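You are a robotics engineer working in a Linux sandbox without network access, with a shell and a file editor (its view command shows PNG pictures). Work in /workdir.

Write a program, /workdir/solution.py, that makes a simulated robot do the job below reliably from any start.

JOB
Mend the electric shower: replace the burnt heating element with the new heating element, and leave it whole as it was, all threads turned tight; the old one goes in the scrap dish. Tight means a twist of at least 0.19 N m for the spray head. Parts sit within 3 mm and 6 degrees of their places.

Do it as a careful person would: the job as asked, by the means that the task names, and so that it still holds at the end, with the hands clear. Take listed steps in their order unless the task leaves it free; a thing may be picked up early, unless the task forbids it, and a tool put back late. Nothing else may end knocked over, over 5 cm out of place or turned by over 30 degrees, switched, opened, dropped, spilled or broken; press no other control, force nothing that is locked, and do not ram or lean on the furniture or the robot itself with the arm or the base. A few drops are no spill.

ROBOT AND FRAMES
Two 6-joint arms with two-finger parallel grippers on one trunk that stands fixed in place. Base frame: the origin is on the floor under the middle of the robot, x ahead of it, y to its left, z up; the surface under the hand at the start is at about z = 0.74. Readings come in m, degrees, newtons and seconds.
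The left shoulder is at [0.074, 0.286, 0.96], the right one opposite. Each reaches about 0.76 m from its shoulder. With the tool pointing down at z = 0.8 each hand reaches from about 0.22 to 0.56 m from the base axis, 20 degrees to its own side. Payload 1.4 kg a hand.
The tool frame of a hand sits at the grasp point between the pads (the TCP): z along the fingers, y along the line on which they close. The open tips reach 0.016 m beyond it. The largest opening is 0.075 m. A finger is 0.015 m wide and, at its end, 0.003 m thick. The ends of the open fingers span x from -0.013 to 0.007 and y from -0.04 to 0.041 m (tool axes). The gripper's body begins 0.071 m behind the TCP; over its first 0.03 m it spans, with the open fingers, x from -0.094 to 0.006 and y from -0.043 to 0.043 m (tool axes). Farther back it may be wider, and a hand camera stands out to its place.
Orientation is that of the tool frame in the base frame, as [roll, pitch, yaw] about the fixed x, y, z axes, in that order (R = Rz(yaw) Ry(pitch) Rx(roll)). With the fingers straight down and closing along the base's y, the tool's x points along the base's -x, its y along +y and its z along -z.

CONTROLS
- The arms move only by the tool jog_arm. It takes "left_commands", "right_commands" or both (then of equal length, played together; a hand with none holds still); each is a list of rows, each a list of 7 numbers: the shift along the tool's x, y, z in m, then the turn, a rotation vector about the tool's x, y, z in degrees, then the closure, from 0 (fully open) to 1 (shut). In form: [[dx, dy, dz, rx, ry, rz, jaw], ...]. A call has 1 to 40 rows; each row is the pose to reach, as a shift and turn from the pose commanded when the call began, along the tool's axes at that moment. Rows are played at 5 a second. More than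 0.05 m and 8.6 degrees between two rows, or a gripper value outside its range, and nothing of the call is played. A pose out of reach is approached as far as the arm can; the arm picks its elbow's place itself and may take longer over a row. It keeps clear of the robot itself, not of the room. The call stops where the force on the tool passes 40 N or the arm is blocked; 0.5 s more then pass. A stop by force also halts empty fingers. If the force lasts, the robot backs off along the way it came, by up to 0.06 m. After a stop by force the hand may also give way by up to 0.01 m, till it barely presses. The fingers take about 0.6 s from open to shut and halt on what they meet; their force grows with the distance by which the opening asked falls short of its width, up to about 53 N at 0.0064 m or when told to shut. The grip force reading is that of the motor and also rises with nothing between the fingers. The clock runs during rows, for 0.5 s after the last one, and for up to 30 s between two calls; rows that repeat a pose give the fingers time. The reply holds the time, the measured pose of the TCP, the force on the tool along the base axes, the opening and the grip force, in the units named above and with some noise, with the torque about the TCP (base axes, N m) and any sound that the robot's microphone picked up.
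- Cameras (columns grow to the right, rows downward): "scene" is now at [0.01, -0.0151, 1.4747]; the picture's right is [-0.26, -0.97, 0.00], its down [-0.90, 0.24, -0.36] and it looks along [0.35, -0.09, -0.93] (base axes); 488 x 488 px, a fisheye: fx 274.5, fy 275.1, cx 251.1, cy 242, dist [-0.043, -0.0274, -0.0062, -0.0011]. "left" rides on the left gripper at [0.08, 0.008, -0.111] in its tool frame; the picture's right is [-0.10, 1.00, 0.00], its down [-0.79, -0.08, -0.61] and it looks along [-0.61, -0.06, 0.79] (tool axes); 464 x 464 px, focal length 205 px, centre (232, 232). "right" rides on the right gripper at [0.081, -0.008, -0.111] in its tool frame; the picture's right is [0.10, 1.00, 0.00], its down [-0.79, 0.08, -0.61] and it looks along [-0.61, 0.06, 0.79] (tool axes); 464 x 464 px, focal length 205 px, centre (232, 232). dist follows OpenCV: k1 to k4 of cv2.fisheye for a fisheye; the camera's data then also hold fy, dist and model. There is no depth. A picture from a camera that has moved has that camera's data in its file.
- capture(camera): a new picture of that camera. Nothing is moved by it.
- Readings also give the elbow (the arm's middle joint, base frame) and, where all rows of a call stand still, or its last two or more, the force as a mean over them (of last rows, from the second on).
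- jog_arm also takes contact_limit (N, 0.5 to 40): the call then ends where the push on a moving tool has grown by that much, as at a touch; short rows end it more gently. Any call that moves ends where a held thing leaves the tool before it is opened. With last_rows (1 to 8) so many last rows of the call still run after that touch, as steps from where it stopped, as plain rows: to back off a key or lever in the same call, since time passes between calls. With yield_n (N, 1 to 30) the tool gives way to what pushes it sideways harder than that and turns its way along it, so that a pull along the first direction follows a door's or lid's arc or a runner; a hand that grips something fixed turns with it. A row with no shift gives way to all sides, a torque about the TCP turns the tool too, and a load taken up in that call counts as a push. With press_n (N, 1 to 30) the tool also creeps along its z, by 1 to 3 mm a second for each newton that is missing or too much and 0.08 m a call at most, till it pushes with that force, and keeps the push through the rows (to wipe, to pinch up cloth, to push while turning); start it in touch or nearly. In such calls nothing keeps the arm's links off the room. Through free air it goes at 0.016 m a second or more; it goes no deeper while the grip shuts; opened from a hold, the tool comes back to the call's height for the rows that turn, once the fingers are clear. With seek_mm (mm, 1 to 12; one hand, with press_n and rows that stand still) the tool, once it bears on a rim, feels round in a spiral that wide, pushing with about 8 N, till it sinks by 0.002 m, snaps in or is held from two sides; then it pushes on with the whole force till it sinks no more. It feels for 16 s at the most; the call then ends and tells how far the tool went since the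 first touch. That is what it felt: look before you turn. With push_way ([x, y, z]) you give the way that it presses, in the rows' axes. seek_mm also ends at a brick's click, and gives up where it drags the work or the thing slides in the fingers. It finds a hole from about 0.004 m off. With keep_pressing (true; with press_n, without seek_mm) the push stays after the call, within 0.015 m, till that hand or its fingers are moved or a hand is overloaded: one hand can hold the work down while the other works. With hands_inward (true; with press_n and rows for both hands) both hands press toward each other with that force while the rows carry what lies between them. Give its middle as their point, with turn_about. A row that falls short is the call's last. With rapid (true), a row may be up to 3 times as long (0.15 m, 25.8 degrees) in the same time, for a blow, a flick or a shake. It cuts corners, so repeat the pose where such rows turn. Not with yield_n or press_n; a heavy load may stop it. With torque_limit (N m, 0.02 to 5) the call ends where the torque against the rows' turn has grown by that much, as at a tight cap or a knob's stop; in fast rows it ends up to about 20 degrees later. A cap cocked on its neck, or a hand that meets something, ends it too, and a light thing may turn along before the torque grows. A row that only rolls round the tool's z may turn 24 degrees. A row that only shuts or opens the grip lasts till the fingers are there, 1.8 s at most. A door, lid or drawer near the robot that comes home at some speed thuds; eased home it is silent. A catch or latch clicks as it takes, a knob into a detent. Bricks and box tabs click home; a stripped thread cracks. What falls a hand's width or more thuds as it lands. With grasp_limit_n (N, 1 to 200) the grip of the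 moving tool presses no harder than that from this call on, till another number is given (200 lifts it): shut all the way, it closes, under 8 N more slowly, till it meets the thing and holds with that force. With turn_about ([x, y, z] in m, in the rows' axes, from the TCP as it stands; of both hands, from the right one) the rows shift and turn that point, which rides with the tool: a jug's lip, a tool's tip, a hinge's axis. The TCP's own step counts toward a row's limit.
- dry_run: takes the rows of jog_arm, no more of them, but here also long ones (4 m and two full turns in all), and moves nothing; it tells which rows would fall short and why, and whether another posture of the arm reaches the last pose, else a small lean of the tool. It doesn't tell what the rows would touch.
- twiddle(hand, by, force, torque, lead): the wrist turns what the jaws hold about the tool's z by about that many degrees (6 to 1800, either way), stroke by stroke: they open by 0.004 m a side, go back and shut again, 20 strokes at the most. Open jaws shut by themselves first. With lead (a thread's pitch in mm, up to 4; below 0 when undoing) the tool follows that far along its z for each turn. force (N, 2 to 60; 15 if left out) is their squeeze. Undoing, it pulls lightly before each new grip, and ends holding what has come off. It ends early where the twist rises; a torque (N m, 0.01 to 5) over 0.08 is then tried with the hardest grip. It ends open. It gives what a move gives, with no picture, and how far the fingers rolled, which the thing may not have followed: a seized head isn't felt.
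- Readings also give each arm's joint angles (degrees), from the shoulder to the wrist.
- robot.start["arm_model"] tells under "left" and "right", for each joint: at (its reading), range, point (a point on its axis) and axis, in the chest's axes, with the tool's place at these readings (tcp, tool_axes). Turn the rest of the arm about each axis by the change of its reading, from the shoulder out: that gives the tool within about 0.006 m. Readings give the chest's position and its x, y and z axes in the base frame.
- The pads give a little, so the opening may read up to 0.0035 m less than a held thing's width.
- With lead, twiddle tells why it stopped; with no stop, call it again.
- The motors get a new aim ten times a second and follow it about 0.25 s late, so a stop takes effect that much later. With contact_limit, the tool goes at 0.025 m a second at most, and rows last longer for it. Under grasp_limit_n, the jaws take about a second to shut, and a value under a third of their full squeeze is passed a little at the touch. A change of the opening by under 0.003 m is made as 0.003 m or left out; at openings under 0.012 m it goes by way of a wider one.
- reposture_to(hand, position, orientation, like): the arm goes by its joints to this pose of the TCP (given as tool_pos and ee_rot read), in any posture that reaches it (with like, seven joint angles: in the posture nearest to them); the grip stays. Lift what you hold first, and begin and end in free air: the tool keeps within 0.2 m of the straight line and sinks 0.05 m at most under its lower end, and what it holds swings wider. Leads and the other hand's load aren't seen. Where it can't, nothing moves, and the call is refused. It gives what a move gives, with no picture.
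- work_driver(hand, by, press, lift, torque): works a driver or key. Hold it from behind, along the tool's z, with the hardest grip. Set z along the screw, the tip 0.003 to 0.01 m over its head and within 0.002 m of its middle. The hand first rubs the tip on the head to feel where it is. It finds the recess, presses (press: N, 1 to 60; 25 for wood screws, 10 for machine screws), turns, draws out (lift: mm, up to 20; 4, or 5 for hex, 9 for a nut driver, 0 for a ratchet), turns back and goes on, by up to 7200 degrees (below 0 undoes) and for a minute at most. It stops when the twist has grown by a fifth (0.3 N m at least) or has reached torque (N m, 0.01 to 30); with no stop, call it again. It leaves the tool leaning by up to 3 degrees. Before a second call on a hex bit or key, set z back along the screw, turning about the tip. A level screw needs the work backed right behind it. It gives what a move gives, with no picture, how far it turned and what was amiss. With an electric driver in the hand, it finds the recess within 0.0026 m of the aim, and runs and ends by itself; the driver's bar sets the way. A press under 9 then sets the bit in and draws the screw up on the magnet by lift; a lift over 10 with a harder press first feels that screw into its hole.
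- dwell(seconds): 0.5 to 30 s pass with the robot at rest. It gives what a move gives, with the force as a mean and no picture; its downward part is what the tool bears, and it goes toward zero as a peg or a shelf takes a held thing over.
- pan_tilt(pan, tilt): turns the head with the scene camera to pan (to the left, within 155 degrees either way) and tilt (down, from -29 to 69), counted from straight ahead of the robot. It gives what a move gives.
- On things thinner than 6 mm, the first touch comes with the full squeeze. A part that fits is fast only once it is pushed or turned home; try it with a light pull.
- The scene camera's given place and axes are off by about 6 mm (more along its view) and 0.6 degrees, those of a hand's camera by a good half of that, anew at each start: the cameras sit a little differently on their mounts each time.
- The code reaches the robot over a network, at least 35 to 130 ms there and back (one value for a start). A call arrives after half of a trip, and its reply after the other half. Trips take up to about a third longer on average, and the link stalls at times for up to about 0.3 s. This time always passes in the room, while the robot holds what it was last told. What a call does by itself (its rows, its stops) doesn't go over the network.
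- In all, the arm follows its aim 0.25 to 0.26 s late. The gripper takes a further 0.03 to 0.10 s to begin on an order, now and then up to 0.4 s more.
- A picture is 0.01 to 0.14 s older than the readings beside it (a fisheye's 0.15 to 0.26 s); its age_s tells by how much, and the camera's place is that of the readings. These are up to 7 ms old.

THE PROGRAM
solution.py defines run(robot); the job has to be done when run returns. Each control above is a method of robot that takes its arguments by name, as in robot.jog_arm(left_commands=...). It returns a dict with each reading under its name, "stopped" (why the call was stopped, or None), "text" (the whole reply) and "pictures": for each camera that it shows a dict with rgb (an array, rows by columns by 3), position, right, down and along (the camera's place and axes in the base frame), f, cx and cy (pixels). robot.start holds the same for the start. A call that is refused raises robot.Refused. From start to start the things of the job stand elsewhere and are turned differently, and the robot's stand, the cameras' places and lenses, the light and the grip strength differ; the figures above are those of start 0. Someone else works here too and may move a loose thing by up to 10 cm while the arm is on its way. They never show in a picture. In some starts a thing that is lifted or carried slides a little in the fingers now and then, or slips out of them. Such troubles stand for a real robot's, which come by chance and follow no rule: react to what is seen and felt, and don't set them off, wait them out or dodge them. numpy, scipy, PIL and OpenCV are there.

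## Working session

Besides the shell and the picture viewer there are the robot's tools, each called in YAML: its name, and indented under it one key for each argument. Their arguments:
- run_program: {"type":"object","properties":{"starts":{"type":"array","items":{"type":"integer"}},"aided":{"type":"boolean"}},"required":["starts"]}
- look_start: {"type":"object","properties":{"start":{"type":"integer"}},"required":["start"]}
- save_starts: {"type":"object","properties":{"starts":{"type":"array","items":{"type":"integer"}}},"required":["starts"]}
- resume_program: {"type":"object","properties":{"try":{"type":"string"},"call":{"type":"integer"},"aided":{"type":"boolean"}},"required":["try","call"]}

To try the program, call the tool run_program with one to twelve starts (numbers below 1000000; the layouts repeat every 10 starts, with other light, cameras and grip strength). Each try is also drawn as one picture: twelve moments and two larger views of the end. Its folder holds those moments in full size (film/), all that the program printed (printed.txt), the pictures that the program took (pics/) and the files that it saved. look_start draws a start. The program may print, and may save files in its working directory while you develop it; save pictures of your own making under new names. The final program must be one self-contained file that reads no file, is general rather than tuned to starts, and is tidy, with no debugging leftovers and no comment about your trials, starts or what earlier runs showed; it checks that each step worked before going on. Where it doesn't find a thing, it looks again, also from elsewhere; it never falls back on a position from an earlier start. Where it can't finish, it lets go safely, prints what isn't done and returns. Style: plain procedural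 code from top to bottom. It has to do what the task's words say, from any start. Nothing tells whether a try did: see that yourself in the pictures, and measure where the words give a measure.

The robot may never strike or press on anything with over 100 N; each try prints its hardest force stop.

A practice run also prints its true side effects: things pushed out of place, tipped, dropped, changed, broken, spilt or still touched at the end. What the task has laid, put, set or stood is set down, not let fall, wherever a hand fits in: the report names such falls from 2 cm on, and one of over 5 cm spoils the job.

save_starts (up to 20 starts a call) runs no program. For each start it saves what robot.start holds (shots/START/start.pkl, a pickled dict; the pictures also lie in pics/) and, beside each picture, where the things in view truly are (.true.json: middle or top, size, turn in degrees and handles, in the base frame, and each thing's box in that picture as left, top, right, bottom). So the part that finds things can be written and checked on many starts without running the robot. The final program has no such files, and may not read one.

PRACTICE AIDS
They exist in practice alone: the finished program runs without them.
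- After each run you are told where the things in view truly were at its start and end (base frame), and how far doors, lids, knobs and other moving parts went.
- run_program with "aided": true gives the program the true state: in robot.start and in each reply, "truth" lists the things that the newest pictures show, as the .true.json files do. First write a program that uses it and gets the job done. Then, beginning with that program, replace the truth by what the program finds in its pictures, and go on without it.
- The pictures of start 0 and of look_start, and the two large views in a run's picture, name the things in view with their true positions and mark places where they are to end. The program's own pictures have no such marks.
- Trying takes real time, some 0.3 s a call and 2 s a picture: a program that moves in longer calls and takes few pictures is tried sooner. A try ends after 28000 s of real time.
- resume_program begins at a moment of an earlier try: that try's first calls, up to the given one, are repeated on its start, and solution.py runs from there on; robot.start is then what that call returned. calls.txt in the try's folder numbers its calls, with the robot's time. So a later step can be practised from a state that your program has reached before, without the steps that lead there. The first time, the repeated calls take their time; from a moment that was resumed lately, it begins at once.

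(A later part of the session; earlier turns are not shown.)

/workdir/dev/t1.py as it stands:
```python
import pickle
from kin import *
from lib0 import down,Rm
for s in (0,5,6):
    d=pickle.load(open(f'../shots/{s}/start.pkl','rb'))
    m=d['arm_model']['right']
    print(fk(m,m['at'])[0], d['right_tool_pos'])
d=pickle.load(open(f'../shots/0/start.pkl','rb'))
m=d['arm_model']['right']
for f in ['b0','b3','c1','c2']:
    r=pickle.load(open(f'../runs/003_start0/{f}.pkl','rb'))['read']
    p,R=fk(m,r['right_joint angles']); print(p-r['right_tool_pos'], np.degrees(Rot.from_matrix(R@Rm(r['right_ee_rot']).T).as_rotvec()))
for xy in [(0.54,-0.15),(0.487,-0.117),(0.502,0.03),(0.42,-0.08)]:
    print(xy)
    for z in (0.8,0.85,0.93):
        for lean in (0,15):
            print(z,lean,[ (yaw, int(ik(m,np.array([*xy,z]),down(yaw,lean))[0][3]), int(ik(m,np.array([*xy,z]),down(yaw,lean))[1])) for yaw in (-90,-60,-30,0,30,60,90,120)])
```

```bash
cd /workdir; cat src/d_handle.py
```

```text
# ---------------------------------------------------------------- handling loose parts

HIGH = TABLE_Z + 0.18                            # the open fingers clear the whole shower at this height
MEETING = np.array([0.45, 0.0, TABLE_Z + 0.12])  # where the hands pass a part or show it to each other
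TOWARD = {'left': 90, 'right': -90}              # headings from there to the arms' sides
SIDE_GRIP = 0.014                                # height on a lying part where it is taken across
BULGES = [(0.08, 0, -0.111), (-0.07, 0, -0.1), (0, 0, -0.1)]  # camera and body of the gripper


def grasp(part, T, heading, lean=None):
    """Tool pose that holds an upright part by its top."""
    return T @ pointing(UP * part['grip'], heading - bearing(T[:3, 0]), part['lean'] if lean is None else lean)


def side_grasp(T, lean, heading=0):
    """Tool pose that holds a lying part across its foot; the heading is counted from the way its top points."""
    return pointing(apply(T, UP * SIDE_GRIP), bearing(T[:3, 2]) + heading, lean + 90 - tilt(T))


def cross_grasp(part, T, lean, heading):
    """Tool pose that holds a part across its upper half from above, however it leans."""
    return pointing(apply(T, UP * 0.7 * part['height']), bearing(T[:3, 2]) + heading, lean)


def opening_for(part):
    return min(OPEN, part['width'] + 0.024)


def obstacles():
    """Place, radius and height of what stands tall on the table."""
    shower = JOB['shower']
    things = [(shower[:3, 3], 0.058, top_of_shower()), (apply(shower, (0.085, 0, 0)), 0.035, 0.045)]
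    return things + [(JOB['places'][part['name']][:3, 3], part['radius'], part['height'])
                     for part in (HEAD, BAFFLE, CHAMBER) if part['name'] in JOB['places']]


def top_of_shower():
    return max([0.06] + [part['seat'] + part['height'] for part in JOB['fitted']])


def roomy(T):
    return all(length(point[:2] - place[:2]) > radius + 0.05 or point[2] > TABLE_Z + height + 0.035
               for point in apply(T, BULGES) for place, radius, height in obstacles())


def close_on(hand, part, T):
    grip(hand, part['width'], part['name'])
    ARMS[hand].update(part=part, held=inverse(tool(hand)) @ T)


def holder_of(part):
    return next((hand for hand in OTHER if ARMS[hand]['part'] is part), None)


def lean_on(hand):
    """Angle between the fingers and the held part's axis; above zero with the camera toward the part's foot."""
    axis = ARMS[hand]['held'][:3, 2]
    return float(np.degrees(np.arctan2(-axis[0], -axis[2])))


def held_at(hand):
    """Height on the held part at which the pads are."""
    return apply(inverse(ARMS[hand]['held']), PAD)[2]


def let_go(hand):
    jaws(hand, opening_for(ARMS[hand]['part']))
    ARMS[hand]['part'] = None


def choose_hold(hand, part, T):
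    """The best grip that is to be had on a loose part, as a function from the part's pose to the tool's."""
    if tilt(T) < 40:
        holds = [partial(grasp, part, heading=facing(hand, T[:3, 3]) + swing, lean=part['lean'] + more)
                 for mores in ((0, 10), (20, 30, -10, -20, -35)) for swing in (0, 40, -40, 75, -75) for more in mores]
    elif on_shower(part, T):
        holds = [partial(cross_grasp, part, lean=lean, heading=heading) for lean in (0, 15) for heading in (180, 0)]
    else:
        holds = [partial(side_grasp, lean=lean, heading=heading)
                 for heading, leans in ((0, (30, 20, 10, 0)), (180, (30, 20, 10, 0, 40)), (0, (40, -15)), (180, (-15,)))
                 for lean in leans]
    for margin in (8, 4):
        for hold in holds:
            if roomy(hold(T)) and feasible(hand, raised(hold(T), 0.04), hold(T), margin=margin):
                return hold
    raise RuntimeError(f'the {part["name"]} is out of reach')


def pick_up(part):
    """Take a loose part with the nearer hand and lift it a little."""
    T = JOB['places'].pop(part['name']) if part['name'] in JOB['places'] else locate(part)
    hand = 'right' if part is HEAD or on_shower(part, T) else nearer_hand(T[:3, 3])
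    rest(OTHER[hand])
    hold = choose_hold(hand, part, T)
    jaws(hand, opening_for(part))
    travel(hand, raised(hold(T), 0.04), HIGH - 0.04)
    JOB['last seen'][part['name']], T = middle_of(part, T), see_loose(look(hand), part, [T])
    require(T is not None, f'the {part["name"]} is not where it was')
    move(hand, settle(hand, raised(hold(T), 0.016)) @ hold(T))
    close_on(hand, part, T)
    lift(hand, 0.035)
    see_held(hand, part)


def lowest(part, T):
    """Height of the lowest point of a part in a pose."""
    return T[2, 3] + min(0, T[2, 2] * part['height']) - part['radius'] * np.hypot(T[0, 2], T[1, 2])


def carry(hand, T):
    """Bring the held part to a pose, no higher than it takes to pass over what stands on the way."""
    part, held = ARMS[hand]['part'], ARMS[hand]['held']
    now, floor = ARMS[hand]['aim'] @ held, TABLE_Z + 0.035
    line = np.linspace(now[:2, 3], T[:2, 3], 30)
    for place, radius, height in obstacles():
        if np.linalg.norm(line - place[:2], axis=1).min() < radius + part['radius'] + 0.03:
            floor = max(floor, TABLE_Z + height + 0.012)
    stations = [within_reach(hand, raised(end, floor - lowest(part, end)) @ inverse(held))
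                for end in (now, T) if lowest(part, end) < floor]
    move(hand, *stations, T @ inverse(held), step=0.02)


def set_down(hand, T, check=True):
    """Carry the held part to a pose on the table, put it down and take the hand away."""
    part = ARMS[hand]['part']
    carry(hand, raised(T, 0.015))
    if check:
        see_held(hand, part)
    goal = T @ inverse(ARMS[hand]['held'])
    move(hand, raised(goal, 0.01), raised(goal, -0.004), step=0.005)
    let_go(hand)
    JOB['places'][part['name']] = T
    lift(hand, 0.045)


def spot_for(hand, near, suits):
    """A free place for the held part, clear of the shower and of the way to its pipe."""
    avoid = [(place, radius + 0.015) for place, radius, _ in obstacles()]
    avoid += [(apply(JOB['shower'], (x, 0, 0)), 0.11) for x in (0.12, 0.22)]
    return free_spot(np.array(near), ARMS[hand]['part']['radius'] + 0.04, suits, avoid)


def park(hand):
    """Stand the held part on a free place of the table, well away from the robot's body."""
    held = ARMS[hand]['held']

    def standing(place):
        return upright(place, facing(hand, place) - heading_of(inverse(held)))

    def suits(place):
        return place[0] > 0.305 and reachable(hand, *(raised(standing(place), rise) @ inverse(held) for rise in (0, 0.06)))

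    set_down(hand, standing(spot_for(hand, (0.32, 0.7 * REST[hand][1]), suits)))


def laid_at(hand, place, swing=0):
    """Pose, as flat as the hand can make it, in which the held part touches down to lie at a place; or None."""
    part, held, way = ARMS[hand]['part'], ARMS[hand]['held'], facing(hand, place) + swing
    for lean in sorted(range(-15, 51, 5), key=lambda lean: abs((pointing(place, way, lean) @ held)[2, 2]))[:4]:
        T = pointing(place, way, lean) @ held
        T = pose(place - 0.02 * unit(T[:3, 2] * (1, 1, 0)) + UP * (T[2, 3] - lowest(part, T)), T[:3, :3])
        if reachable(hand, T @ inverse(held), raised(T, 0.04) @ inverse(held), margin=4):
            return T
    return None


def lay(hand, T):
    """Lay the held part down, take the hand away and see from above how the part has come to lie."""
    part, goal = ARMS[hand]['part'], T @ inverse(ARMS[hand]['held'])
    carry(hand, raised(T, 0.04))
    move(hand, goal, step=0.01)
    let_go(hand)
    place = JOB['last seen'][part['name']] = middle_of(part, T)
    clear = raised(goal @ pose((0, 0, -0.03)), 0.02)
    move(hand, within_reach(hand, clear), within_reach(hand, raised(clear, 0.04)))
    cam = look_down_at(hand, place)
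    T = see_loose(cam, part, ways_to_rest(part, place), window=22)
    require(T is not None, f'the {part["name"]} is not where it was laid')
    JOB['places'][part['name']] = T
    return cam


def turn_round(hand):
    """Lay a part that is held the wrong way down again, so that it can be taken across its foot."""
    part, held = ARMS[hand]['part'], ARMS[hand]['held']

    def laid(place):
        for swing in (0, 100, -100):
            T = laid_at(hand, place, swing) if nearer_hand(place) == hand else None
            if T is not None and roomy(T @ inverse(held)):
                take = side_grasp(slanting(part, place + UP * part['radius'], 90, bearing(T[:3, 2])), 10)
                if roomy(take) and reachable(hand, take, raised(take, 0.04), margin=10):
                    return T
        return None

    lay(hand, laid(spot_for(hand, (0.45, REST[hand][1] / 2), lambda place: laid(place) is not None)))


def top_grasp(part, T):
    """Tool pose that holds a slanting part by its top, the camera underneath."""
    return pointing(apply(T, UP * part['grip']), bearing(T[:3, 2]) + 180, tilt(T) + part['lean'])


def see_offered(hand, giver, cam, behind=()):
    """Pose of the part in the other hand as this hand's camera sees it."""
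    arm = ARMS[giver]
    T, share = search(cam, arm['part']['shape'], [tool(giver) @ arm['held']], (8, 8, 8, 1.5, 1.5, 1), behind,
                      window=16, scales=(0.85, 1.0, 1.15, 1.3))
    require(share > FOUND, f'the {hand} hand does not see the {arm["part"]["name"]}')
    return T


def see_in_depth(hand, giver, stand):
    """Pose of the part in the other hand, its top put where the lines of sight from two stands cross."""
    top, flats, sums = UP * ARMS[giver]['part']['height'], 0, 0
    for aside in (-0.06, 0.02):
        travel(hand, pose((aside, 0, 0)) @ stand, HIGH - 0.04)
        cam = look(hand)
        T, eye = see_offered(hand, giver, cam), cam['at'][:3, 3]
        sight = unit(apply(T, top) - eye)
        flat = np.eye(3) - np.outer(sight, sight)
        flats, sums = flats + flat, sums + flat @ eye
    shift = np.linalg.solve(flats, sums) - apply(T, top)
    say('   crossing', shift * 1000)
    require(length(shift) < 0.03, f'the two views of the {ARMS[giver]["part"]["name"]} do not agree')
    return pose(shift) @ T


def hand_over(giver):
    """Pass a part that is held across to the other hand, which takes it by its top."""
    taker, part, held = OTHER[giver], ARMS[giver]['part'], ARMS[giver]['held']
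    offered = pose(MEETING) @ turn('yz', (60, TOWARD[taker])) @ pose(-UP * SIDE_GRIP)
    carry(giver, side_grasp(offered, np.degrees(np.arcsin(held[2, 2]))) @ held)
    jaws(taker, opening_for(part))
    T = see_in_depth(taker, giver, top_grasp(part, see_held(giver, part)) @ pose((0, 0, -0.04)))
    goal = top_grasp(part, T)
    move(taker, settle(taker, goal @ pose((0, 0, -0.016)), way=-goal[:3, 2]) @ goal @ pose((0, 0, 0.003)))
    close_on(taker, part, T)
    let_go(giver)
    move(giver, ARMS[giver]['aim'] @ pose((0, 0, -0.06)))
    say('   held before', gap(np.eye(4), ARMS[taker]['held'] @ pose(UP * part['grip']))[:3] * 1000)
    see_held(taker, part)
    say('   held after', gap(np.eye(4), ARMS[taker]['held'] @ pose(UP * part['grip']))[:3] * 1000)


def measure_pins(hand):
    """Point the held element's foot at the other hand's camera to learn how its pins are turned."""
    arm, other = ARMS[hand], OTHER[hand]
    shown = pose(MEETING + UP * 0.05) @ turn('yz', (78, TOWARD[hand]))
    carry(hand, top_grasp(NEW, shown) @ arm['held'])
    shown = see_held(hand, NEW)
    spot = ARMS[other]['mount'][:3, 3] + (-0.018, 0, 0.078)
    stand = pointing(shown[:3, 3], bearing(shown[:3, 2]), 167 - tilt(shown)) @ pose(PAD - spot)
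    jaws(other, OPEN)
    move(other, stand @ pose((0, 0, -0.06)), stand)
    cam = look(other)
    T = see_offered(other, hand, cam)
    brass = cv2.GaussianBlur(np.log(cam['image'][..., 1] / cam['image'][..., 0]), (0, 0), 3)
    yaws = np.arange(0, 180, 0.5)
    tips = np.array([[(T @ turn('z', yaw) @ pin @ pose(UP * 0.002))[:3, 3] for pin in PIN_PLACES] for yaw in yaws])
    glow = sample(brass, project(cam, tips))
    best = glow.sum(axis=1).argmax()
    say('   pins', yaws[best], glow[best] * 100, np.median(glow) * 100)
    shot(cam, [lathe((0, 0), (1.6, 0, BRASS), (1.6, 0.1, BRASS), at=at) for at in PIN_PLACES], T @ turn('z', yaws[best]), 0, [], 'pins')
    require(glow[best].min() - np.median(glow) > 0.04, 'the pins of the new element are not to be seen')
    arm['held'] = arm['held'] @ turn('z', bearing((inverse(shown) @ T)[:3, 0]) + yaws[best])
    move(other, stand @ pose((0, 0, -0.06)))
    rest(other)


def fetch(part):
    """Get a loose part into a hand that holds it by its top, and tell which hand that is."""
    for _ in range(9):
        hand = holder_of(part)
        if hand is None:
            pick_up(part)
            continue
        lean = lean_on(hand)
        say('   lean', lean, held_at(hand) * 1000)
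        if -6 < lean - part['lean'] < (36 if part is NEW else 16):
            return hand
        if abs(lean) < 50 and part['width'] != NEW['width']:
            park(hand)
        elif 45 < lean < 110 and held_at(hand) < SIDE_GRIP + 0.008:
            hand_over(hand)
        else:
            turn_round(hand)
    raise RuntimeError(f'the {part["name"]} cannot be taken the right way round')
```

```bash
cd /workdir; cat src/e_job.py
```

```text
# ---------------------------------------------------------------- the shower as a whole

WORK_PLACE, WORK_YAW = np.array([0.385, -0.035, TABLE_Z]), 105


def seat(part, above=0.0):
    return JOB['shower'] @ pose(UP * (part['seat'] + above))


def crosswise():
    """Heading of the right hand at which it stands across the pipe."""
    return bearing(JOB['shower'][:3, 0]) - 90


def prepare():
    JOB.update(fitted=[BURNT, CHAMBER, BAFFLE, HEAD], loose=0.0, lost=False, places={})
    JOB['last seen'] = {}
    play({hand: path(hand, pointing(REST[hand], 0)) for hand in OTHER})
    JOB['robot'].pan_tilt(pan=-5, tilt=55)
    for hand in OTHER:
        calibrate_camera(hand)


def learn_arm(hand, stands, doubt):
    """Look at the shower from several stands (turn, lean, distance, height) to learn the arm's joint offsets."""
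    views, known = [], JOB['shower']
    for yaw, lean, back, height in stands:
        place = JOB['shower'][:3, 3]
        way = facing(hand, place)
        move(hand, within_reach(hand, pointing(apply(upright(place, way), (-back, 0, height)), way + yaw, lean), 6))
        T, share = search(look(hand), shower_shape(), [JOB['shower']], ANYWHERE,
                          window=24, scales=(0.88, 1.0, 1.12))
        JOB['lost'] = share < FOUND
        require(not JOB['lost'], f'the {hand} hand does not see the shower')
        views.append((ARMS[hand]['angles'], inverse(tool(hand)) @ T))
        JOB['shower'] = calibrate_joints(hand, views, known, doubt)


def find_shower():
    JOB['shower'] = spot_shower(survey('left', 'right'))
    learn_arm('right', [(0, 10, 0.10, 0.21), (-45, 0, 0.12, 0.19), (0, 40, 0.11, 0.16), (25, 35, 0.08, 0.19)], 0.01)


def carry_shower(goal):
    """Take the closed shower by its spray head and set it down at the goal."""
    def holds(start, lean):
        return [grasp(HEAD, T @ pose(UP * HEAD['seat']), bearing(T[:3, 0]) + yaw, lean) for T in (start, goal)]

    yaws = [facing('right', T[:3, 3]) - bearing(T[:3, 0]) for T in (JOB['shower'], goal)]
    yaw = yaws[0] + wrapped(yaws[1] - yaws[0]) / 2
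    leans = [lean for lean in range(5, 45, 5)
             if reachable('right', *(raised(T, rise) for T in holds(JOB['shower'], lean) for rise in (0, 0.04)))]
    require(leans, 'the shower is out of reach')
    jaws('right', OPEN)
    travel('right', raised(holds(JOB['shower'], leans[0])[0], 0.035), HIGH)
    take, put = holds(see_shower('right'), leans[0])
    JOB.setdefault('home', upright(np.r_[JOB['shower'][:2, 3], TABLE_Z], bearing(JOB['shower'][:3, 0])))
    move('right', settle('right', raised(take, 0.022), 0.002) @ take)
    grip('right', HEAD['width'], HEAD['name'])
    move('right', raised(take, 0.025), raised(put, 0.025), step=0.015, swing=4)
    move('right', raised(put, 0.002), step=0.006)
    jaws('right', OPEN)
    move('right', raised(put, 0.04))
    JOB['shower'] = goal
    require(length(see_shower('right')[:2, 3] - goal[:2, 3]) < 0.02, 'the shower was not set down at its place')


def bring_closer():
    def suits(place):
        return reachable('right', pointing(place + UP * 0.175, facing('right', place)), margin=4)

    carry_shower(upright(free_spot(WORK_PLACE, 0.095, suits), WORK_YAW))


def learn_left_arm():
    move('right', pointing((0.30, -0.22, HIGH + 0.02), 10))
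    learn_arm('left', [(0, 10, 0.13, 0.21), (-30, 15, 0.15, 0.19), (10, 40, 0.15, 0.14)], 0.001)


def watch_shower():
    """Bring the open left hand to a stand above the pipe from which its camera sees all of the shower."""
    jaws('left', OPEN)
    travel('left', JOB['shower'] @ pointing((0.135, 0, 0.125), 180, 42), HIGH - 0.04)


def hold_pipe(distance, depth):
    """Steady the shower with the left hand, which takes the pipe at a distance from the axis and so deep between the fingers."""
    watch_shower()
    goal = see_shower('left') @ pointing((distance, 0, PIPE_HEIGHT), 180, 50) @ pose((depth / 3, 0, depth))
    jaws('left', 0.055)
    move('left', settle('left', raised(goal, 0.008 + depth / 3), 0.0015) @ goal)
    grip('left', PIPE_WIDTH, 'pipe')


# ---------------------------------------------------------------- taking it apart

PITCH, THREAD = 0.004, 0.008
TIGHT = 0.48                        # N m: well over the twist asked for, as the wrist's friction is in the reading
CLOCKWISE, ANTICLOCKWISE = -50, 40  # ends of the right hand's strokes, between which it clears the left hand


def grip_seated(part, deeper=0.0):
    """Close the right hand on a part that sits in the shower."""
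    above = JOB['loose'] * (part is HEAD)
    jaws('right', opening_for(part))
    travel('right', raised(grasp(part, seat(part, above), crosswise()), 0.04), HIGH - 0.02)
    see_shower('right')
    goal = grasp(part, seat(part, above), crosswise())
    move('right', settle('right', raised(goal, 0.008)) @ raised(goal, -deeper), step=0.01)
    close_on('right', part, seat(part, above))


def stroke(last, lead=PITCH, push=0.0, swing=6.0, **options):
    """Turn the right hand round the spray head's axis, following its thread; returns why it stopped early."""
    def turned():
        return wrapped(heading_of(tool('right')) - crosswise())

    def height(angle):
        return float(np.clip(loose + lead * (angle - first) / 360, 0, THREAD))

    first, loose = turned(), JOB['loose']
    angles = np.linspace(first, last, int(abs(last - first) / swing) + 2)[1:]
    goals = [grasp(HEAD, seat(HEAD, height(angle)), crosswise() + angle) for angle in angles]
    stopped = attempt({'right': path('right', *goals, push=UP * push, swing=swing + 1)}, **options)
    JOB['loose'] = height(turned())
    require(not stopped or 'torque' in stopped, f'a turn was stopped: {stopped}')
    return stopped


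def grip_anew(angle):
    jaws('right', OPEN)
    stroke(angle, lead=0, swing=7.0)
    grip('right', HEAD['width'], HEAD['name'])


def unscrew_head():
    grip_seated(HEAD)
    for _ in range(16):
        run_out = JOB['loose'] > THREAD - 0.0004
        stroke(ANTICLOCKWISE, push=1)
        if run_out:
            before, aim = tool('right')[2, 3], ARMS['right']['aim']
            JOB['fitted'].remove(HEAD)
            move('right', grasp(HEAD, seat(HEAD, THREAD), crosswise() + ANTICLOCKWISE), raised(aim, 0.025), step=0.006)
            say('   rise', (tool('right')[2, 3] - before) * 1000)
            if tool('right')[2, 3] - before > 0.013:
                return
            JOB['fitted'].append(HEAD)
            move('right', aim)
        grip_anew(CLOCKWISE)
    raise RuntimeError('the spray head does not come off')


def pull_out(part):
    """Pull harder and harder, the left hand pushing back, until the part pops out of its seat."""
    if part not in JOB['fitted']:
        return
    hold_pipe(0.070, 0.012)
    grip_seated(part, 0.012 if part is BURNT else 0.008)
    start, outward, JOB['heard'] = ARMS['right']['aim'], 0.3 * JOB['shower'][:3, 0], ''
    for force in range(8, 60, 4):
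        before = dict(ARMS['left'])
        paths = {hand: path(hand, ARMS[hand]['aim'], push=force * way)
                 for hand, way in (('right', UP - outward), ('left', outward - 0.7 * UP))}
        if 'short' in JOB['robot'].dry_run(**rows('left', paths['left']))['text']:
            ARMS['left'] = before
            del paths['left']
        stopped = attempt(paths)
        out = 'pop' in JOB['heard'] or (tool('right')[2, 3] - start[2, 3] > 0.04 and not stopped)
        if out or stopped:
            break
    require(out, f'the {part["name"]} does not come out')
    JOB['fitted'].remove(part)
    above = raised(start, 0.062)
    goals = {'right': (above, pose(-0.13 * JOB['shower'][:3, 0]) @ above), 'left': (raised(ARMS['left']['aim'], 0.008),)}
    ARMS['right'].update(aim=tool('right'), push=np.zeros(3))
    if attempt({hand: path(hand, *goals[hand]) for hand in OTHER}):
        play({hand: path(hand, *goals[hand]) for hand in OTHER})
    watch_shower()
    for hand in OTHER:
        renew_aim(hand)


def put_aside(part):
    """Stand a part that has come off on the table; if it has slipped from the fingers, it is fetched first."""
    park(fetch(part))


def take_off_head():
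    if HEAD in JOB['fitted']:
        hold_pipe(0.084, 0)
        unscrew_head()
    put_aside(HEAD)


def take_off_baffle():
    if BAFFLE in JOB['fitted']:
        grip_seated(BAFFLE)
        JOB['fitted'].remove(BAFFLE)
    put_aside(BAFFLE)


def take_off_chamber():
    pull_out(CHAMBER)
    put_aside(CHAMBER)


def place_in_dish(hand):
    """The place next to the middle of the dish at which this hand can lay the element, or None."""
    back = apply(turn('z', facing(hand, JOB['dish'])), (-0.005, 0, 0))
    return next((JOB['dish'] + back * k for k in range(4) if laid_at(hand, JOB['dish'] + back * k) is not None), None)


def look_into_dish(hand):
    """Bring the burnt element over the dish and see from there where exactly the dish stands."""
    for _ in range(3):
        dish, way = JOB['dish'], facing(hand, JOB['dish'])
        carry(hand, within_reach(hand, pointing(apply(upright(dish, way), (-0.03, 0, 0.115)), way, 40)) @ ARMS[hand]['held'])
        cam = look(hand)
        see_held(hand, BURNT, cam)
        if see_dish(with_colours(cam)) and length(JOB['dish'] - dish) < 0.03:
            return


def pass_across(hand):
    """Lay the burnt element on the other hand's side of the table and take it with that hand."""
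    def suits(place):
        return nearer_hand(place) != hand and abs(place[1] - 0.03) > 0.03 and laid_at(hand, place) is not None

    avoid = [(place, 0.08) for place, _, _ in obstacles()] + [(JOB['dish'], 0.08)]
    lay(hand, laid_at(hand, free_spot(MEETING, 0.06, suits, avoid)))
    pick_up(BURNT)


def scrap():
    """Lay the burnt element in the dish; if that is too far for the hand that has it, the other one takes over."""
    if holder_of(BURNT) is None:
        pick_up(BURNT)
    hand = holder_of(BURNT)
    survey(OTHER[hand])
    require('dish' in JOB, 'the dish is not to be seen')
    if place_in_dish(hand) is not None:
        look_into_dish(hand)
    if place_in_dish(hand) is None:
        pass_across(hand)
        hand = holder_of(BURNT)
        look_into_dish(hand)
    require(place_in_dish(hand) is not None, 'the dish is out of reach')
    see_dish(with_colours(lay(hand, laid_at(hand, place_in_dish(hand)))))
    off = middle_of(BURNT, JOB['places'][BURNT['name']]) - JOB['dish']
    say('   off', off * 1000)
    require(length(off[:2]) < 0.055, 'the burnt element is not in the dish')
    rest(hand)


# ---------------------------------------------------------------- putting it together

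def see_both(hand):
    """Pose of the held part as against its seat, and the line of sight to it."""
    part, cam = ARMS[hand]['part'], look(hand)
    behind = placed(shower_shape(), see_shower(hand, cam))
    T = inverse(seat(part)) @ see_held(hand, part, cam, behind)
    return T, unit(T[:3, 3] - apply(inverse(seat(part)), cam['at'][:3, 3]))


def spin_for(hand):
    """Turn about its own axis at which the held part is put in; the element's pins go in only two ways."""
    part = ARMS[hand]['part']
    yaw = wrapped(facing(hand, JOB['shower'][:3, 3]) - heading_of(seat(part) @ inverse(ARMS[hand]['held'])))
    return turn('z', 180 * round(yaw / 180) if part is NEW else yaw * (abs(yaw) > 40))


def set_in(hand):
    """Lower the held part with a light push, aiming anew after each touch, until it sinks into its seat."""
    part, spin = ARMS[hand]['part'], spin_for(hand)
    entry, rim, JOB['heard'] = part['entry'], 0.0, ''
    carry(hand, seat(part, top_of_shower() + 0.015 - part['seat']) @ spin)
    see_both(hand)
    move(hand, seat(part, entry + 0.012) @ spin @ inverse(ARMS[hand]['held']), step=0.015)
    see_both(hand)
    goal = seat(part, entry) @ spin @ inverse(ARMS[hand]['held'])
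    goal = settle(hand, raised(goal, 0.006), 0.0007) @ goal
    for touch in range(16):
        move(hand, raised(goal, 0.011), raised(goal, 0.002), step=0.005)
        move(hand, raised(goal, -0.006), push=-3 * UP, step=0.004)
        T, sight = see_both(hand)
        rim = max(rim, tool(hand)[2, 3])
        say('   set_in', part['name'], touch, fmt(T @ inverse(spin)), 'below rim', round((rim - tool(hand)[2, 3]) * 1000, 1))
        if T[2, 3] < entry - (0.001 if rim - tool(hand)[2, 3] > 0.0026 else 0.0035) or 'snap' in JOB['heard']:
            return
        miss = (T[:3, 3] + sight * (T[2, 3] - entry)) * (1, 1, 0)
        miss += 0.0002 * touch * (touch > 3) * apply(turn('z', 137 * touch), (1, 0, 0))
        change = np.r_[-0.7 * miss, 0.7 * gap(T, spin)[3:]]
        goal = seat(part, entry) @ nudged(np.eye(4), change) @ inverse(seat(part, entry)) @ goal
    raise RuntimeError(f'the {part["name"]} does not go into its seat')


def hook_on_head():
    """Put the spray head over the body: tilted, so that its edge hooks over the rim, then level.

    The head hides the shower from its own hand's camera, so the left one watches.
    """
    spin = spin_for('right')
    for aside, beyond in ((0, 0), (0.002, 0.002), (-0.002, 0.002), (0, -0.002), (0.003, 0), (-0.003, 0)):
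        carry('right', JOB['shower'] @ pose((-0.16, 0, 0.08)) @ spin)
        watch_shower()
        behind = placed(shower_shape(), see_shower('left'))
        carry('right', seat(HEAD, 0.03) @ spin)
        hold = spin @ inverse(see_offered('left', 'right', look('left'), behind)) @ tool('right')

        def at(x, z, slant):
            return seat(HEAD, z) @ pose((x + beyond, aside, 0)) @ turn('y', slant) @ hold

        aim_off = settle('right', at(0.006, 0.026, 6))
        move('right', aim_off @ at(0.006, 0.012, 6), push=-1.5 * UP, step=0.003)
        move('right', aim_off @ at(-0.006, 0.011, 6), aim_off @ at(-0.006, 0.005, -1), push=-1.5 * UP, step=0.002, swing=1)
        move('right', aim_off @ at(-0.001, 0.003, 0), push=-3 * UP, step=0.002)
        move('right', aim_off @ at(0, 0.006, 0))
        T = inverse(seat(HEAD)) @ see_offered('left', 'right', look('left'), behind)
        say('   hook', fmt(T @ inverse(spin)), 'tool', (inverse(seat(HEAD)) @ tool('right') @ inverse(hold))[:3, 3] * 1000)
        peek()
        if T[2, 3] < HEAD['entry'] - 0.001:
            JOB['loose'] = THREAD
            return
        lift('right', 0.03)
    raise RuntimeError('the spray head does not go over the body')


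def push_home(hand):
    """Push the part harder and harder until it snaps in."""
    part = ARMS[hand]['part']
    for force in range(8, 48, 5):
        if 'snap' in JOB['heard']:
            break
        move(hand, ARMS[hand]['aim'], push=-force * UP)
    move(hand, raised(ARMS[hand]['aim'], 0.002))
    require('snap' in JOB['heard'], f'the {part["name"]} does not snap in')


def leave_seated(hand):
    JOB['fitted'].append(ARMS[hand]['part'])
    let_go(hand)
    move(hand, raised(ARMS[hand]['aim'], 0.045))
    see_shower(hand)


def fit_part(part):
    """Put a loose part into its seat in the shower."""
    if part in JOB['fitted']:
        return
    hand = fetch(part)
    rest(OTHER[hand])
    if part is NEW:
        measure_pins(hand)
    if part is HEAD:
        hook_on_head()
    else:
        set_in(hand)
    if part in (NEW, CHAMBER):
        push_home(hand)
    leave_seated(hand)


def twist_tight():
    """Turn on in small steps until the spray head resists with the full twist; tells whether it does."""
    for angle in np.arange(wrapped(heading_of(tool('right')) - crosswise()) - 2, CLOCKWISE - 5, -2):
        stroke(angle, push=-2)
        if JOB['reply']['right_torque'][2] > TIGHT:
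            return True
    return False


def screw_on_head():
    hold_pipe(0.084, 0)
    grip_seated(HEAD)
    for _ in range(14):
        stopped = stroke(CLOCKWISE, push=-2, swing=6 if JOB['loose'] > 0.0015 else 3, torque_limit=0.25)
        if (stopped or JOB['reply']['right_torque'][2] > 0.25) and twist_tight():
            break
        grip_anew(ANTICLOCKWISE)
    else:
        raise RuntimeError('the spray head does not get tight')
    say('   loose', JOB['loose'] * 1000)
    require(JOB['loose'] < 0.002, 'the spray head has jammed on its thread')
    relax('right')
    let_go('right')
    lift('right', 0.04)
    renew_aim('right')
    watch_shower()


def put_back():
    """Return the shower to where it stood, or as near as there is room."""
    home = JOB['home']

    def suits(place):
        pipe = place[:2] + 0.1 * home[:2, 0]
        return np.linalg.norm(JOB['clutter'] - pipe, axis=1).min(initial=1) > 0.025

    survey('left', 'right')
    carry_shower(pose(free_spot(home[:3, 3], 0.07, suits), home[:3, :3]))


# ---------------------------------------------------------------- the job

STEPS = [('set up the cameras', prepare),
         ('find the shower', find_shower),
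         ('bring the shower closer', bring_closer),
         ('learn the left arm', learn_left_arm),
         ('take off the spray head', take_off_head),
         ('take off the baffle plate', take_off_baffle),
         ('take off the heating chamber', take_off_chamber),
         ('pull out the burnt element', partial(pull_out, BURNT)),
         ('lay the burnt element in the dish', scrap),
         ('fit the new element', partial(fit_part, NEW)),
         ('fit the heating chamber', partial(fit_part, CHAMBER)),
         ('fit the baffle plate', partial(fit_part, BAFFLE)),
         ('put on the spray head', partial(fit_part, HEAD)),
         ('screw the spray head tight', screw_on_head),
         ('put the shower back', put_back),
         ('take the hands away', partial(rest, 'left', 'right'))]


def get_clear():
    """After trouble: keep what is truly held, let go of the rest and lift the hands."""
    relax('left', 'right')
    for hand in ('right', 'left'):
        arm = ARMS[hand]
        part = arm['part']
        if part is not None and abs(arm['width'] - part['width']) > 0.006:
            JOB['last seen'][part['name']], arm['part'] = tool(hand)[:3, 3], None
        if arm['part'] is None or part in JOB['fitted']:
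            arm['part'] = None
            jaws(hand, min(OPEN, arm['width'] + 0.025))
            if arm['aim'][2, 3] < HIGH - 0.03:
                move(hand, within_reach(hand, arm['aim'] @ pose((0, 0, -0.03))), step=0.015)
    for hand in ('right', 'left'):
        lift(hand, max(0, HIGH - 0.02 - ARMS[hand]['aim'][2, 3]))
        renew_aim(hand)


def give_up():
    """Put down what the hands still hold and take them away."""
    get_clear()
    for hand, arm in ARMS.items():
        if arm['part'] is not None:
            now = arm['aim'] @ arm['held']

            def lowered(place):
                return pose(place - now[:3, 3] + UP * (now[2, 3] - lowest(arm['part'], now))) @ now

            def suits(place):
                return reachable(hand, lowered(place) @ inverse(arm['held']))

            set_down(hand, lowered(spot_for(hand, (0.35, 0.6 * REST[hand][1]), suits)), check=False)
    rest('left', 'right')


def succeeds(name, step, tries=4):
    """Do a step, and again after any trouble."""
    for again in range(tries):
        try:
            if again:
                get_clear()
            if again and JOB['lost']:
                JOB.update(lost=False, shower=spot_shower(survey('left', 'right')))
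            step()
            return True
        except (RuntimeError, JOB['robot'].Refused) as trouble:
            print(f'Trouble in the step "{name}": {trouble}')
            say('TROUBLE', name, trouble)
    return False


def run(robot):
    set_up(robot)
    not_done = []
    for number, (name, step) in enumerate(STEPS):
        if not succeeds(name, step):
            succeeds('let go', give_up, tries=2)
            not_done += [name] if step is scrap else [name for name, _ in STEPS[number:]]
            if step is not scrap:
                break
    print('Not done: ' + ', '.join(not_done) if not_done else 'The shower is mended.')
```

```bash
cd /workdir; cat src/dbg.py mk.py lib.py tmp/x5.py; cat ed.py
```

```text
# ================================================================ debugging (not part of the final program)
import pickle, base64, traceback, inspect
np.set_printoptions(precision=1, suppress=True, linewidth=200)
DBG = dict(calls=0, motion=0, n=0, log=open('log.txt', 'w'), truth=None, step='')
def say(*a): print(*a, file=DBG['log'], flush=True)
class Proxy:
    def __init__(s, r): s.r = r; s.start = r.start; s.Refused = r.Refused
    def __getattr__(s, k):
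        def f(*a, **kw):
            out = getattr(s.r, k)(*a, **kw); DBG['calls'] += 1
            if k != 'capture' and k != 'dry_run': DBG['motion'] = DBG['calls']
            if out.get('truth'): DBG['truth'] = out['truth']
            if k == 'dry_run' and 'short' in out['text']: say('  dry', out['text'][:200].replace('\n', ' '))
            if k not in ('capture', 'pan_tilt', 'dry_run'):
                ex = [l for l in out['text'].split('\n') if not l.startswith(('time:', 'left_', 'right_', 'chest', 'head pan', 'left joints allow', 'right joints allow'))]
                hs = [h for h in OTHER if h + '_commands' in kw] or [kw.get('hand', 'right')]
                for h in hs:
                    rd = pose(out[h + '_tool_pos']) @ turn('xyz', out[h + '_ee_rot']); last = (kw.get(h + '_commands') or [[0] * 7])[-1]; g = gap(ARMS[h]['sent'] @ nudged(np.eye(4), np.r_[last[:3], np.radians(last[3:6])]), rd)
                    say(f"  #{DBG['calls']} t{out['time']:.0f} {who()} {h[0]} n{len(kw.get(h + '_commands', []))} p{np.array(out[h + '_tool_pos']) * 1000} lag{g[:3] * 1000}{np.degrees(g[3:])} F{out[h + '_wrist_force']} T{out[h + '_torque']} w{out[h + '_width']}", ' '.join(ex))
            return out
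        return f
def who(): return '/'.join([f.function for f in inspect.stack(0)[2:8] if f.function not in ('play', 'attempt', 'move', 'run', 'f', '<lambda>', '<genexpr>', '<listcomp>', 'logged', 'succeeds', '<module>') and f.filename == __file__][:3][::-1])
def fmt(T): return f"{T[:3, 3] * 1000} yaw{bearing(T[:3, 0]):.1f} tilt{np.degrees(T[:2, 2])}"
def truths(near=False):
    return ' | '.join(f"{t['name'][:9]} {t['centre']} y{t['yaw']} t{t['tilt']} {t['foot_top_z']}" for t in DBG['truth'] or [] if 'centre' in t and t['name'] not in ('leaflet', 'kitchen light switch') + ('scrap dish', 'card holder') * near)
def shot(cam, shape, T, share, behind, tag):
    DBG['n'] += 1
    uv = outline(cam, placed(shape, T), behind)[1]
    if len(uv) < 2: uv = np.array([[0., 0], [464, 464]])
    c = (uv.min(0) + uv.max(0)) / 2; h = max(45, (uv.max(0) - uv.min(0)).max() / 2 + 12); sc = 340 / 2 / h; box = c - h
    im = cv2.warpAffine(np.clip(cam['image'][:, :, ::-1] - 12, 0, 255).astype(np.uint8), np.array([[sc, 0, -box[0] * sc], [0, sc, -box[1] * sc]]), (340, 340), flags=cv2.INTER_CUBIC)
    for u in (uv - box) * sc: cv2.circle(im, tuple(int(round(x * 8)) for x in u), 7, (255, 0, 255), -1, cv2.LINE_AA, 3)
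    if 'table' not in cam: im = np.ascontiguousarray(im[::-1, ::-1])
    cv2.putText(im, f"{DBG['n']} {tag[-34:]} {share:.2f}", (2, 12), 0, 0.42, (0, 255, 255), 1)
    cv2.imwrite(f"v{DBG['n']:03d}.jpg", im)
    pickle.dump(dict(pic=cam['data'], at=cam['at'], f=cam['f'], centre=cam['centre'], hidden=cv2.imencode('.png', cam['hidden'])[1], shape=shape, behind=behind, T=T, truth=DBG['truth'], tag=tag, tools={h: tool(h) for h in OTHER}), open(f"v{DBG['n']:03d}.pkl", 'wb'))
    say(f"v{DBG['n']} {tag} share {share:.2f} {fmt(T)}")
def wrap_fit(f):
    def logged(cam, shape, guess, spread, behind=(), **kw):
        DBG['depth'] = DBG.get('depth', 0) + 1
        try: T, share = f(cam, shape, guess, spread, behind, **kw)
        finally: DBG['depth'] -= 1
        if not DBG['depth']: shot(cam, shape, T, share, behind, who())
        return T, share
    return logged
fit, search = wrap_fit(fit), wrap_fit(search)
def checkpoint(name):
    state = dict(job={k: v for k, v in JOB.items() if k not in ('robot', 'reply')}, arms=ARMS, call=DBG['motion'], n=DBG['n'])
    state['job']['fitted'] = [p['name'] for p in JOB.get('fitted', [])]
    state['arms'] = {h: dict(a, part=a['part'] and a['part']['name']) for h, a in ARMS.items()}
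    pickle.dump(state, open(f'state_{name}.pkl', 'wb')); say(f"== {name} call {DBG['motion']} t={JOB['reply']['time']}", truths())
def restore(robot, blob):
    s = pickle.loads(base64.b64decode(blob)); JOB.update(s['job']); ARMS.update(s['arms']); JOB['robot'] = robot; JOB.setdefault('loose', 0.0); JOB.setdefault('heard', ''); JOB.setdefault('last seen', {}); JOB.setdefault('lost', False)
    JOB['fitted'] = [p for n in JOB['fitted'] for p in (HEAD, BAFFLE, CHAMBER, BURNT, NEW) if p['name'] == n]
    for a in ARMS.values(): a.setdefault('stopped', False); a['part'] = next((p for p in (HEAD, BAFFLE, CHAMBER, BURNT, NEW) if p['name'] == a.get('part')), None)
    DBG['calls'] = DBG['motion'] = s['call']; take_readings(robot.start)
def peek():
    JOB['robot'].capture(camera='scene'); say('   truth:', truths(True))
def wrap_step(k, f):
    def logged():
        DBG['tries'] = DBG.get('tries', []) + [k]; checkpoint(k if DBG['tries'].count(k) == 1 else f"{k}r{DBG['tries'].count(k)}"); f()
    return logged
real_run, real_set_up = run, set_up
def run(robot):
    global STEPS, set_up, FIRST, BLOB
    robot = Proxy(robot)
    if BLOB:
        now = np.radians(robot.start['right_joint angles'] + robot.start['left_joint angles'])[[0, 1, 3, 4, 5, 6, 7, 8, 10, 11, 12, 13]]
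        FIRST, BLOB = min(BLOB, key=lambda b: length(np.concatenate([pickle.loads(base64.b64decode(b[1]))['arms'][h]['angles'] for h in ('right', 'left')]) - now))
    STEPS = [(n, wrap_step(k, f)) for k, (n, f) in enumerate(STEPS)][FIRST:LAST]
    if BLOB: set_up = lambda r: restore(r, BLOB)
    try:
        real_run(robot); checkpoint('end')
        if 'experiment' in globals(): experiment()
    except Exception:
        traceback.print_exc(limit=-4); say(traceback.format_exc())
    for h in OTHER: say(h, 'offset', np.degrees(ARMS[h]['offset']), 'mount', gap(MOUNT[h], ARMS[h]['mount'])[:3] * 1000)
import sys, base64, pickle, glob, os
# usage: mk.py final | mk.py [last=N] [from=022_start0:9,022_start1:9] [first=K] [exp=file]
os.chdir('/workdir')
a = dict(x.split('=') for x in sys.argv[1:] if '=' in x)
src = ''.join(open(f).read() for f in sorted(glob.glob('src/[a-z]_*.py')))
if 'final' not in sys.argv:
    blobs = []
    for x in a['from'].split(',') if 'from' in a else []:
        run, k = x.split(':'); raw = open(f'runs/{run}/state_{k}.pkl', 'rb').read()
        blobs.append((int(a.get('first', k if k.isdigit() else 99)), base64.b64encode(raw).decode()))
        print('resume', run, 'call', pickle.loads(raw)['call'])
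    src += f"\n\nFIRST, LAST, BLOB = 0, {a.get('last', None)}, {blobs!r}\n" + open('src/dbg.py').read()
    if 'exp' in a: src += '\n' + open(a['exp']).read()
else:
    src = ''.join(l for l in src.splitlines(True) if not l.lstrip().startswith(('say(', 'shot(', 'peek(')))
compile(src, 'solution.py', 'exec'); open('solution.py', 'w').write(src)
import glob, pickle, sys
def say(*a): pass
def shot(*a): pass
exec(''.join(open(f).read() for f in sorted(glob.glob('/workdir/src/[a-z]_*.py'))))
np.set_printoptions(precision=1, suppress=True, linewidth=200)
def load(run, n):
    d = pickle.load(open(glob.glob(f'/workdir/runs/{run}*/v{n:03d}.pkl')[0], 'rb'))
    cam = dict(at=d['at'], f=d['f'], centre=d['centre'], data=d['pic'], hidden=cv2.imdecode(d['hidden'], 0),
               image=cv2.GaussianBlur(d['pic']['rgb'].astype(np.float32), (0, 0), 0.6) + 12)
    return cam, d
def crop(img, c, h, size=340):
    sc = size / 2 / h
    return cv2.warpAffine(img, np.array([[sc, 0, -(c[0] - h) * sc], [0, sc, -(c[1] - h) * sc]]), (size, size), flags=cv2.INTER_CUBIC)
def overlay(cam, shape, T, behind=(), h=None, text=''):
    uv = outline(cam, placed(shape, T), behind)[1]
    c = (uv.min(0) + uv.max(0)) / 2; h = h or max(35, (uv.max(0) - uv.min(0)).max() / 2 + 12)
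    im = crop(np.clip(cam['image'][:, :, ::-1] - 12, 0, 255).astype(np.uint8), c, h)
    for u in (uv - c + h) * 170 / h: cv2.circle(im, tuple(int(round(x * 8)) for x in u), 7, (255, 0, 255), -1, cv2.LINE_AA, 3)
    im = np.ascontiguousarray(im[::-1, ::-1]); cv2.putText(im, text, (2, 12), 0, 0.42, (0, 255, 255), 1)
    return im
def sheet(ims, cols=4):
    ims = list(ims)
    while len(ims) % cols: ims.append(ims[0] * 0)
    cv2.imwrite('/workdir/tmp/m.png', np.vstack([np.hstack(ims[i:i + cols]) for i in range(0, len(ims), cols)]))
def experiment():
    # lift test while the head is still on its thread, then a head dropped askew
    hold_pipe(0.084, 0); grip_seated(HEAD)
    for k in range(10):
        stroke(ANTICLOCKWISE, push=1)
        if k in (8, 9):
            before, aim = tool('right')[2, 3], ARMS['right']['aim']
            move('right', raised(aim, 0.0), raised(aim, 0.025), step=0.006)
            rise = (tool('right')[2, 3] - before) * 1000
            say('RES', k, JOB['loose'] * 1000, 'rise', rise, JOB['reply']['right_wrist_force']); peek()
            if rise > 15 and k > 7: break
            move('right', aim)
        grip_anew(CLOCKWISE)
    JOB['fitted'].remove(HEAD); checkpoint("off")
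    move('right', pose((-0.018, 0.006, 0.008)) @ ARMS['right']['aim']); jaws('right', OPEN); peek()
    ARMS['right']['width'] = 0; 
    say('RES', succeeds('head', lambda: (see_held('right', HEAD) if ARMS['right']['part'] else None, take_off_head())))
    peek()
    for part, side in ((BAFFLE, (0.015, 0.015, 0.025)),):
        grip_seated(part); JOB['fitted'].remove(part)
        move('right', pose((0, 0, 0.03)) @ ARMS['right']['aim'], pose(side) @ ARMS['right']['aim']); jaws('right', OPEN); peek()
        say('RES', succeeds('baffle', lambda: (see_held('right', part) if ARMS['right']['part'] else None, take_off_baffle())))
        peek()
import re
def sub(f, a, b):
    f = '/workdir/src/' + f; s = open(f).read(); assert s.count(a) == 1, (f, a, s.count(a)); open(f, 'w').write(s.replace(a, b))
def put(f, name, text):
    """replace the top-level function name by text ('' deletes it)"""
    f = '/workdir/src/' + f; s = open(f).read()
    m = re.search(r'^def ' + name + r'\(.*?(?=^\S|\Z)', s, re.S | re.M); assert m, name
    tail = s[m.end():]
    open(f, 'w').write(s[:m.start()] + (text.strip('\n') + ('\n\n\n' if tail else '\n') if text else '') + tail)
```

```bash
cd /workdir; grep -n "^v\|RES\|TROUBLE\|==" runs/046_start14/log.txt | cut -c1-170 | head -50; cat tmp/t1.py | head -30
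```

```text
1:== end call 36 t=51.5 
4:v1 experiment/hold_pipe/see_shower share 0.55 [380.1 -38.4 737.4] yaw105.3 tilt[-0.1 -0.1]
5:v2 experiment/hold_pipe/see_shower share 0.55 [379.9 -38.  737.4] yaw105.2 tilt[-0.  -0.2]
13:v3 experiment/grip_seated/see_shower share 0.77 [379.9 -41.7 741.7] yaw104.5 tilt[ 0.  -0.1]
55:RES 8 8.0 rise 18.408296053777697 [-0.8, 0.3, -1.1]
57:== off call 88 t=153.6 electric  [0.389, -0.028, 0.77] y-75.0 t0 [0.74, 0.801] | spray hea [0.395, -0.044, 0.849] y-51.0 t0 [0.812, 0.885] | scrap dis [0.476, 0.182, 0
61:TROUBLE head the spray head has slipped out of the fingers
74:v4 locate/look_on_shower/see_loose share 0.58 [375.2 -39.3 794.5] yaw-179.3 tilt[-20.6   5.5]
75:v5 locate/look_on_shower/see_loose share 0.58 [375.1 -39.4 794.5] yaw-179.3 tilt[-20.6   5.5]
78:v6 fetch/pick_up/see_loose share 0.66 [374.1 -39.7 795.7] yaw-179.5 tilt[-20.2   4.7]
79:v7 fetch/pick_up/see_loose share 0.66 [374.1 -39.6 795.7] yaw-179.5 tilt[-20.2   4.6]
85:v8 fetch/pick_up/see_held share 0.52 [373.5 -43.7 821.9] yaw-178.9 tilt[-20.7   5.7]
88:v9 park/set_down/see_held share 0.75 [ 310.8 -256.   755. ] yaw151.4 tilt[-0.6  2.6]
92:RES True
96:v10 experiment/grip_seated/see_shower share 0.76 [381.9 -42.1 740.8] yaw105.5 tilt[-0.4  0.2]
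103:TROUBLE baffle the baffle plate has slipped out of the fingers
115:v11 pick_up/locate/look_on_shower share 0.72 [382.7 -42.2 740.4] yaw105.6 tilt[-0.3 -0.5]
116:v12 locate/look_on_shower/see_loose share 0.36 [366.6 -42.1 819.5] yaw61.2 tilt[18.8 16.7]
117:v13 locate/look_on_shower/see_loose share 0.38 [363.8 -43.5 822.4] yaw62.4 tilt[24.8 14.2]
120:v14 pick_up/locate/see_loose share 0.28 [402.9 -12.5 738.7] yaw0.0 tilt[-0.  -0.1]
121:v15 pick_up/locate/see_loose share 0.30 [402.8 -12.2 737.2] yaw0.0 tilt[-0.1 -0.2]
124:v16 pick_up/locate/see_loose share 0.13 [ 319.6 -267.1  740.1] yaw0.0 tilt[-0.1 -0. ]
125:v17 pick_up/locate/see_loose share 0.15 [ 315.7 -266.8  740. ] yaw0.0 tilt[ 0. -0.]
126:TROUBLE baffle the baffle plate is not to be found
138:v18 pick_up/locate/see_loose share 0.12 [ 320.  -265.7  740. ] yaw0.0 tilt[-0. -0.]
139:v19 pick_up/locate/see_loose share 0.12 [ 313.  -258.1  739.8] yaw-0.0 tilt[-0. -0.]
142:v20 pick_up/locate/see_loose share 0.29 [ 813.9 -284.2  741.7] yaw-0.0 tilt[-0.  -0.1]
143:v21 pick_up/locate/see_loose share 0.29 [ 813.9 -284.1  741.7] yaw-0.0 tilt[-0.  -0.2]
146:v22 pick_up/locate/look_on_shower share 0.72 [382.6 -42.1 740.8] yaw105.6 tilt[-0.4 -0.3]
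147:v23 locate/look_on_shower/see_loose share 0.34 [364.8 -34.6 819.2] yaw0.6 tilt[26.6 -3.2]
148:v24 locate/look_on_shower/see_loose share 0.34 [373.5 -31.8 804.3] yaw60.6 tilt[14.8 14.9]
149:TROUBLE baffle the baffle plate is not to be found
160:v25 pick_up/locate/see_loose share 0.14 [ 328.7 -280.1  740.4] yaw-0.0 tilt[-0. -0.]
161:v26 pick_up/locate/see_loose share 0.14 [ 314.7 -265.9  739.7] yaw0.0 tilt[ 0. -0.]
164:v27 pick_up/locate/see_loose share 0.18 [ 747.2 -213.6  740.4] yaw0.0 tilt[0. 0.]
165:v28 pick_up/locate/see_loose share 0.18 [ 747.4 -213.5  740.2] yaw-0.0 tilt[0.1 0. ]
168:v29 pick_up/locate/look_on_shower share 0.72 [382.  -41.8 740.5] yaw105.7 tilt[-0.2 -0.4]
169:v30 locate/look_on_shower/see_loose share 0.33 [366.2 -33.8 818.3] yaw1.5 tilt[36.6 -6. ]
170:v31 locate/look_on_shower/see_loose share 0.35 [376.5 -37.4 813.1] yaw0.3 tilt[35.7 -1.3]
171:TROUBLE baffle the baffle plate is not to be found
172:RES False
from lib import *
import json
class R:
    def capture(s,camera): return {'pictures':{camera:s.pic}}
ims=[]; r=R(); JOB['robot']=r; JOB['loose']=0
for run,st in [(f'043_start{k}','9') for k in (10,11,12,13,16,17)]:
    s=pickle.load(open(f'/workdir/runs/{run}/state_{st}.pkl','rb'))
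    JOB['fitted']=[p for n in s['job']['fitted'] for p in (HEAD,BAFFLE,CHAMBER,BURNT,NEW) if p['name']==n]
    log=open(f'/workdir/runs/{run}/log.txt').read()
    fs=sorted(glob.glob(f'/workdir/runs/{run}/pics/*_scene.png'))
    f=fs[3]; d=json.load(open(f[:-3]+'json')); d['rgb']=cv2.imread(f)[:,:,::-1]; r.pic=d
    cam=overview(); G=s['job']['shower']; out=[]
    for d in ((0.1,0),(0,0.1),(-0.07,-0.07),(0,-0.1)):
        JOB['shower']=pose((*d,0))@G
        try:
            T=spot_shower(cam); out.append(f"{(T[:2,3]-G[:2,3])*1000} {wrapped(bearing(T[:3,0])-bearing(G[:3,0])):.0f}")
        except RuntimeError as e: out.append('no')
    print(run,st,len(JOB['fitted']),' | '.join(out))
```

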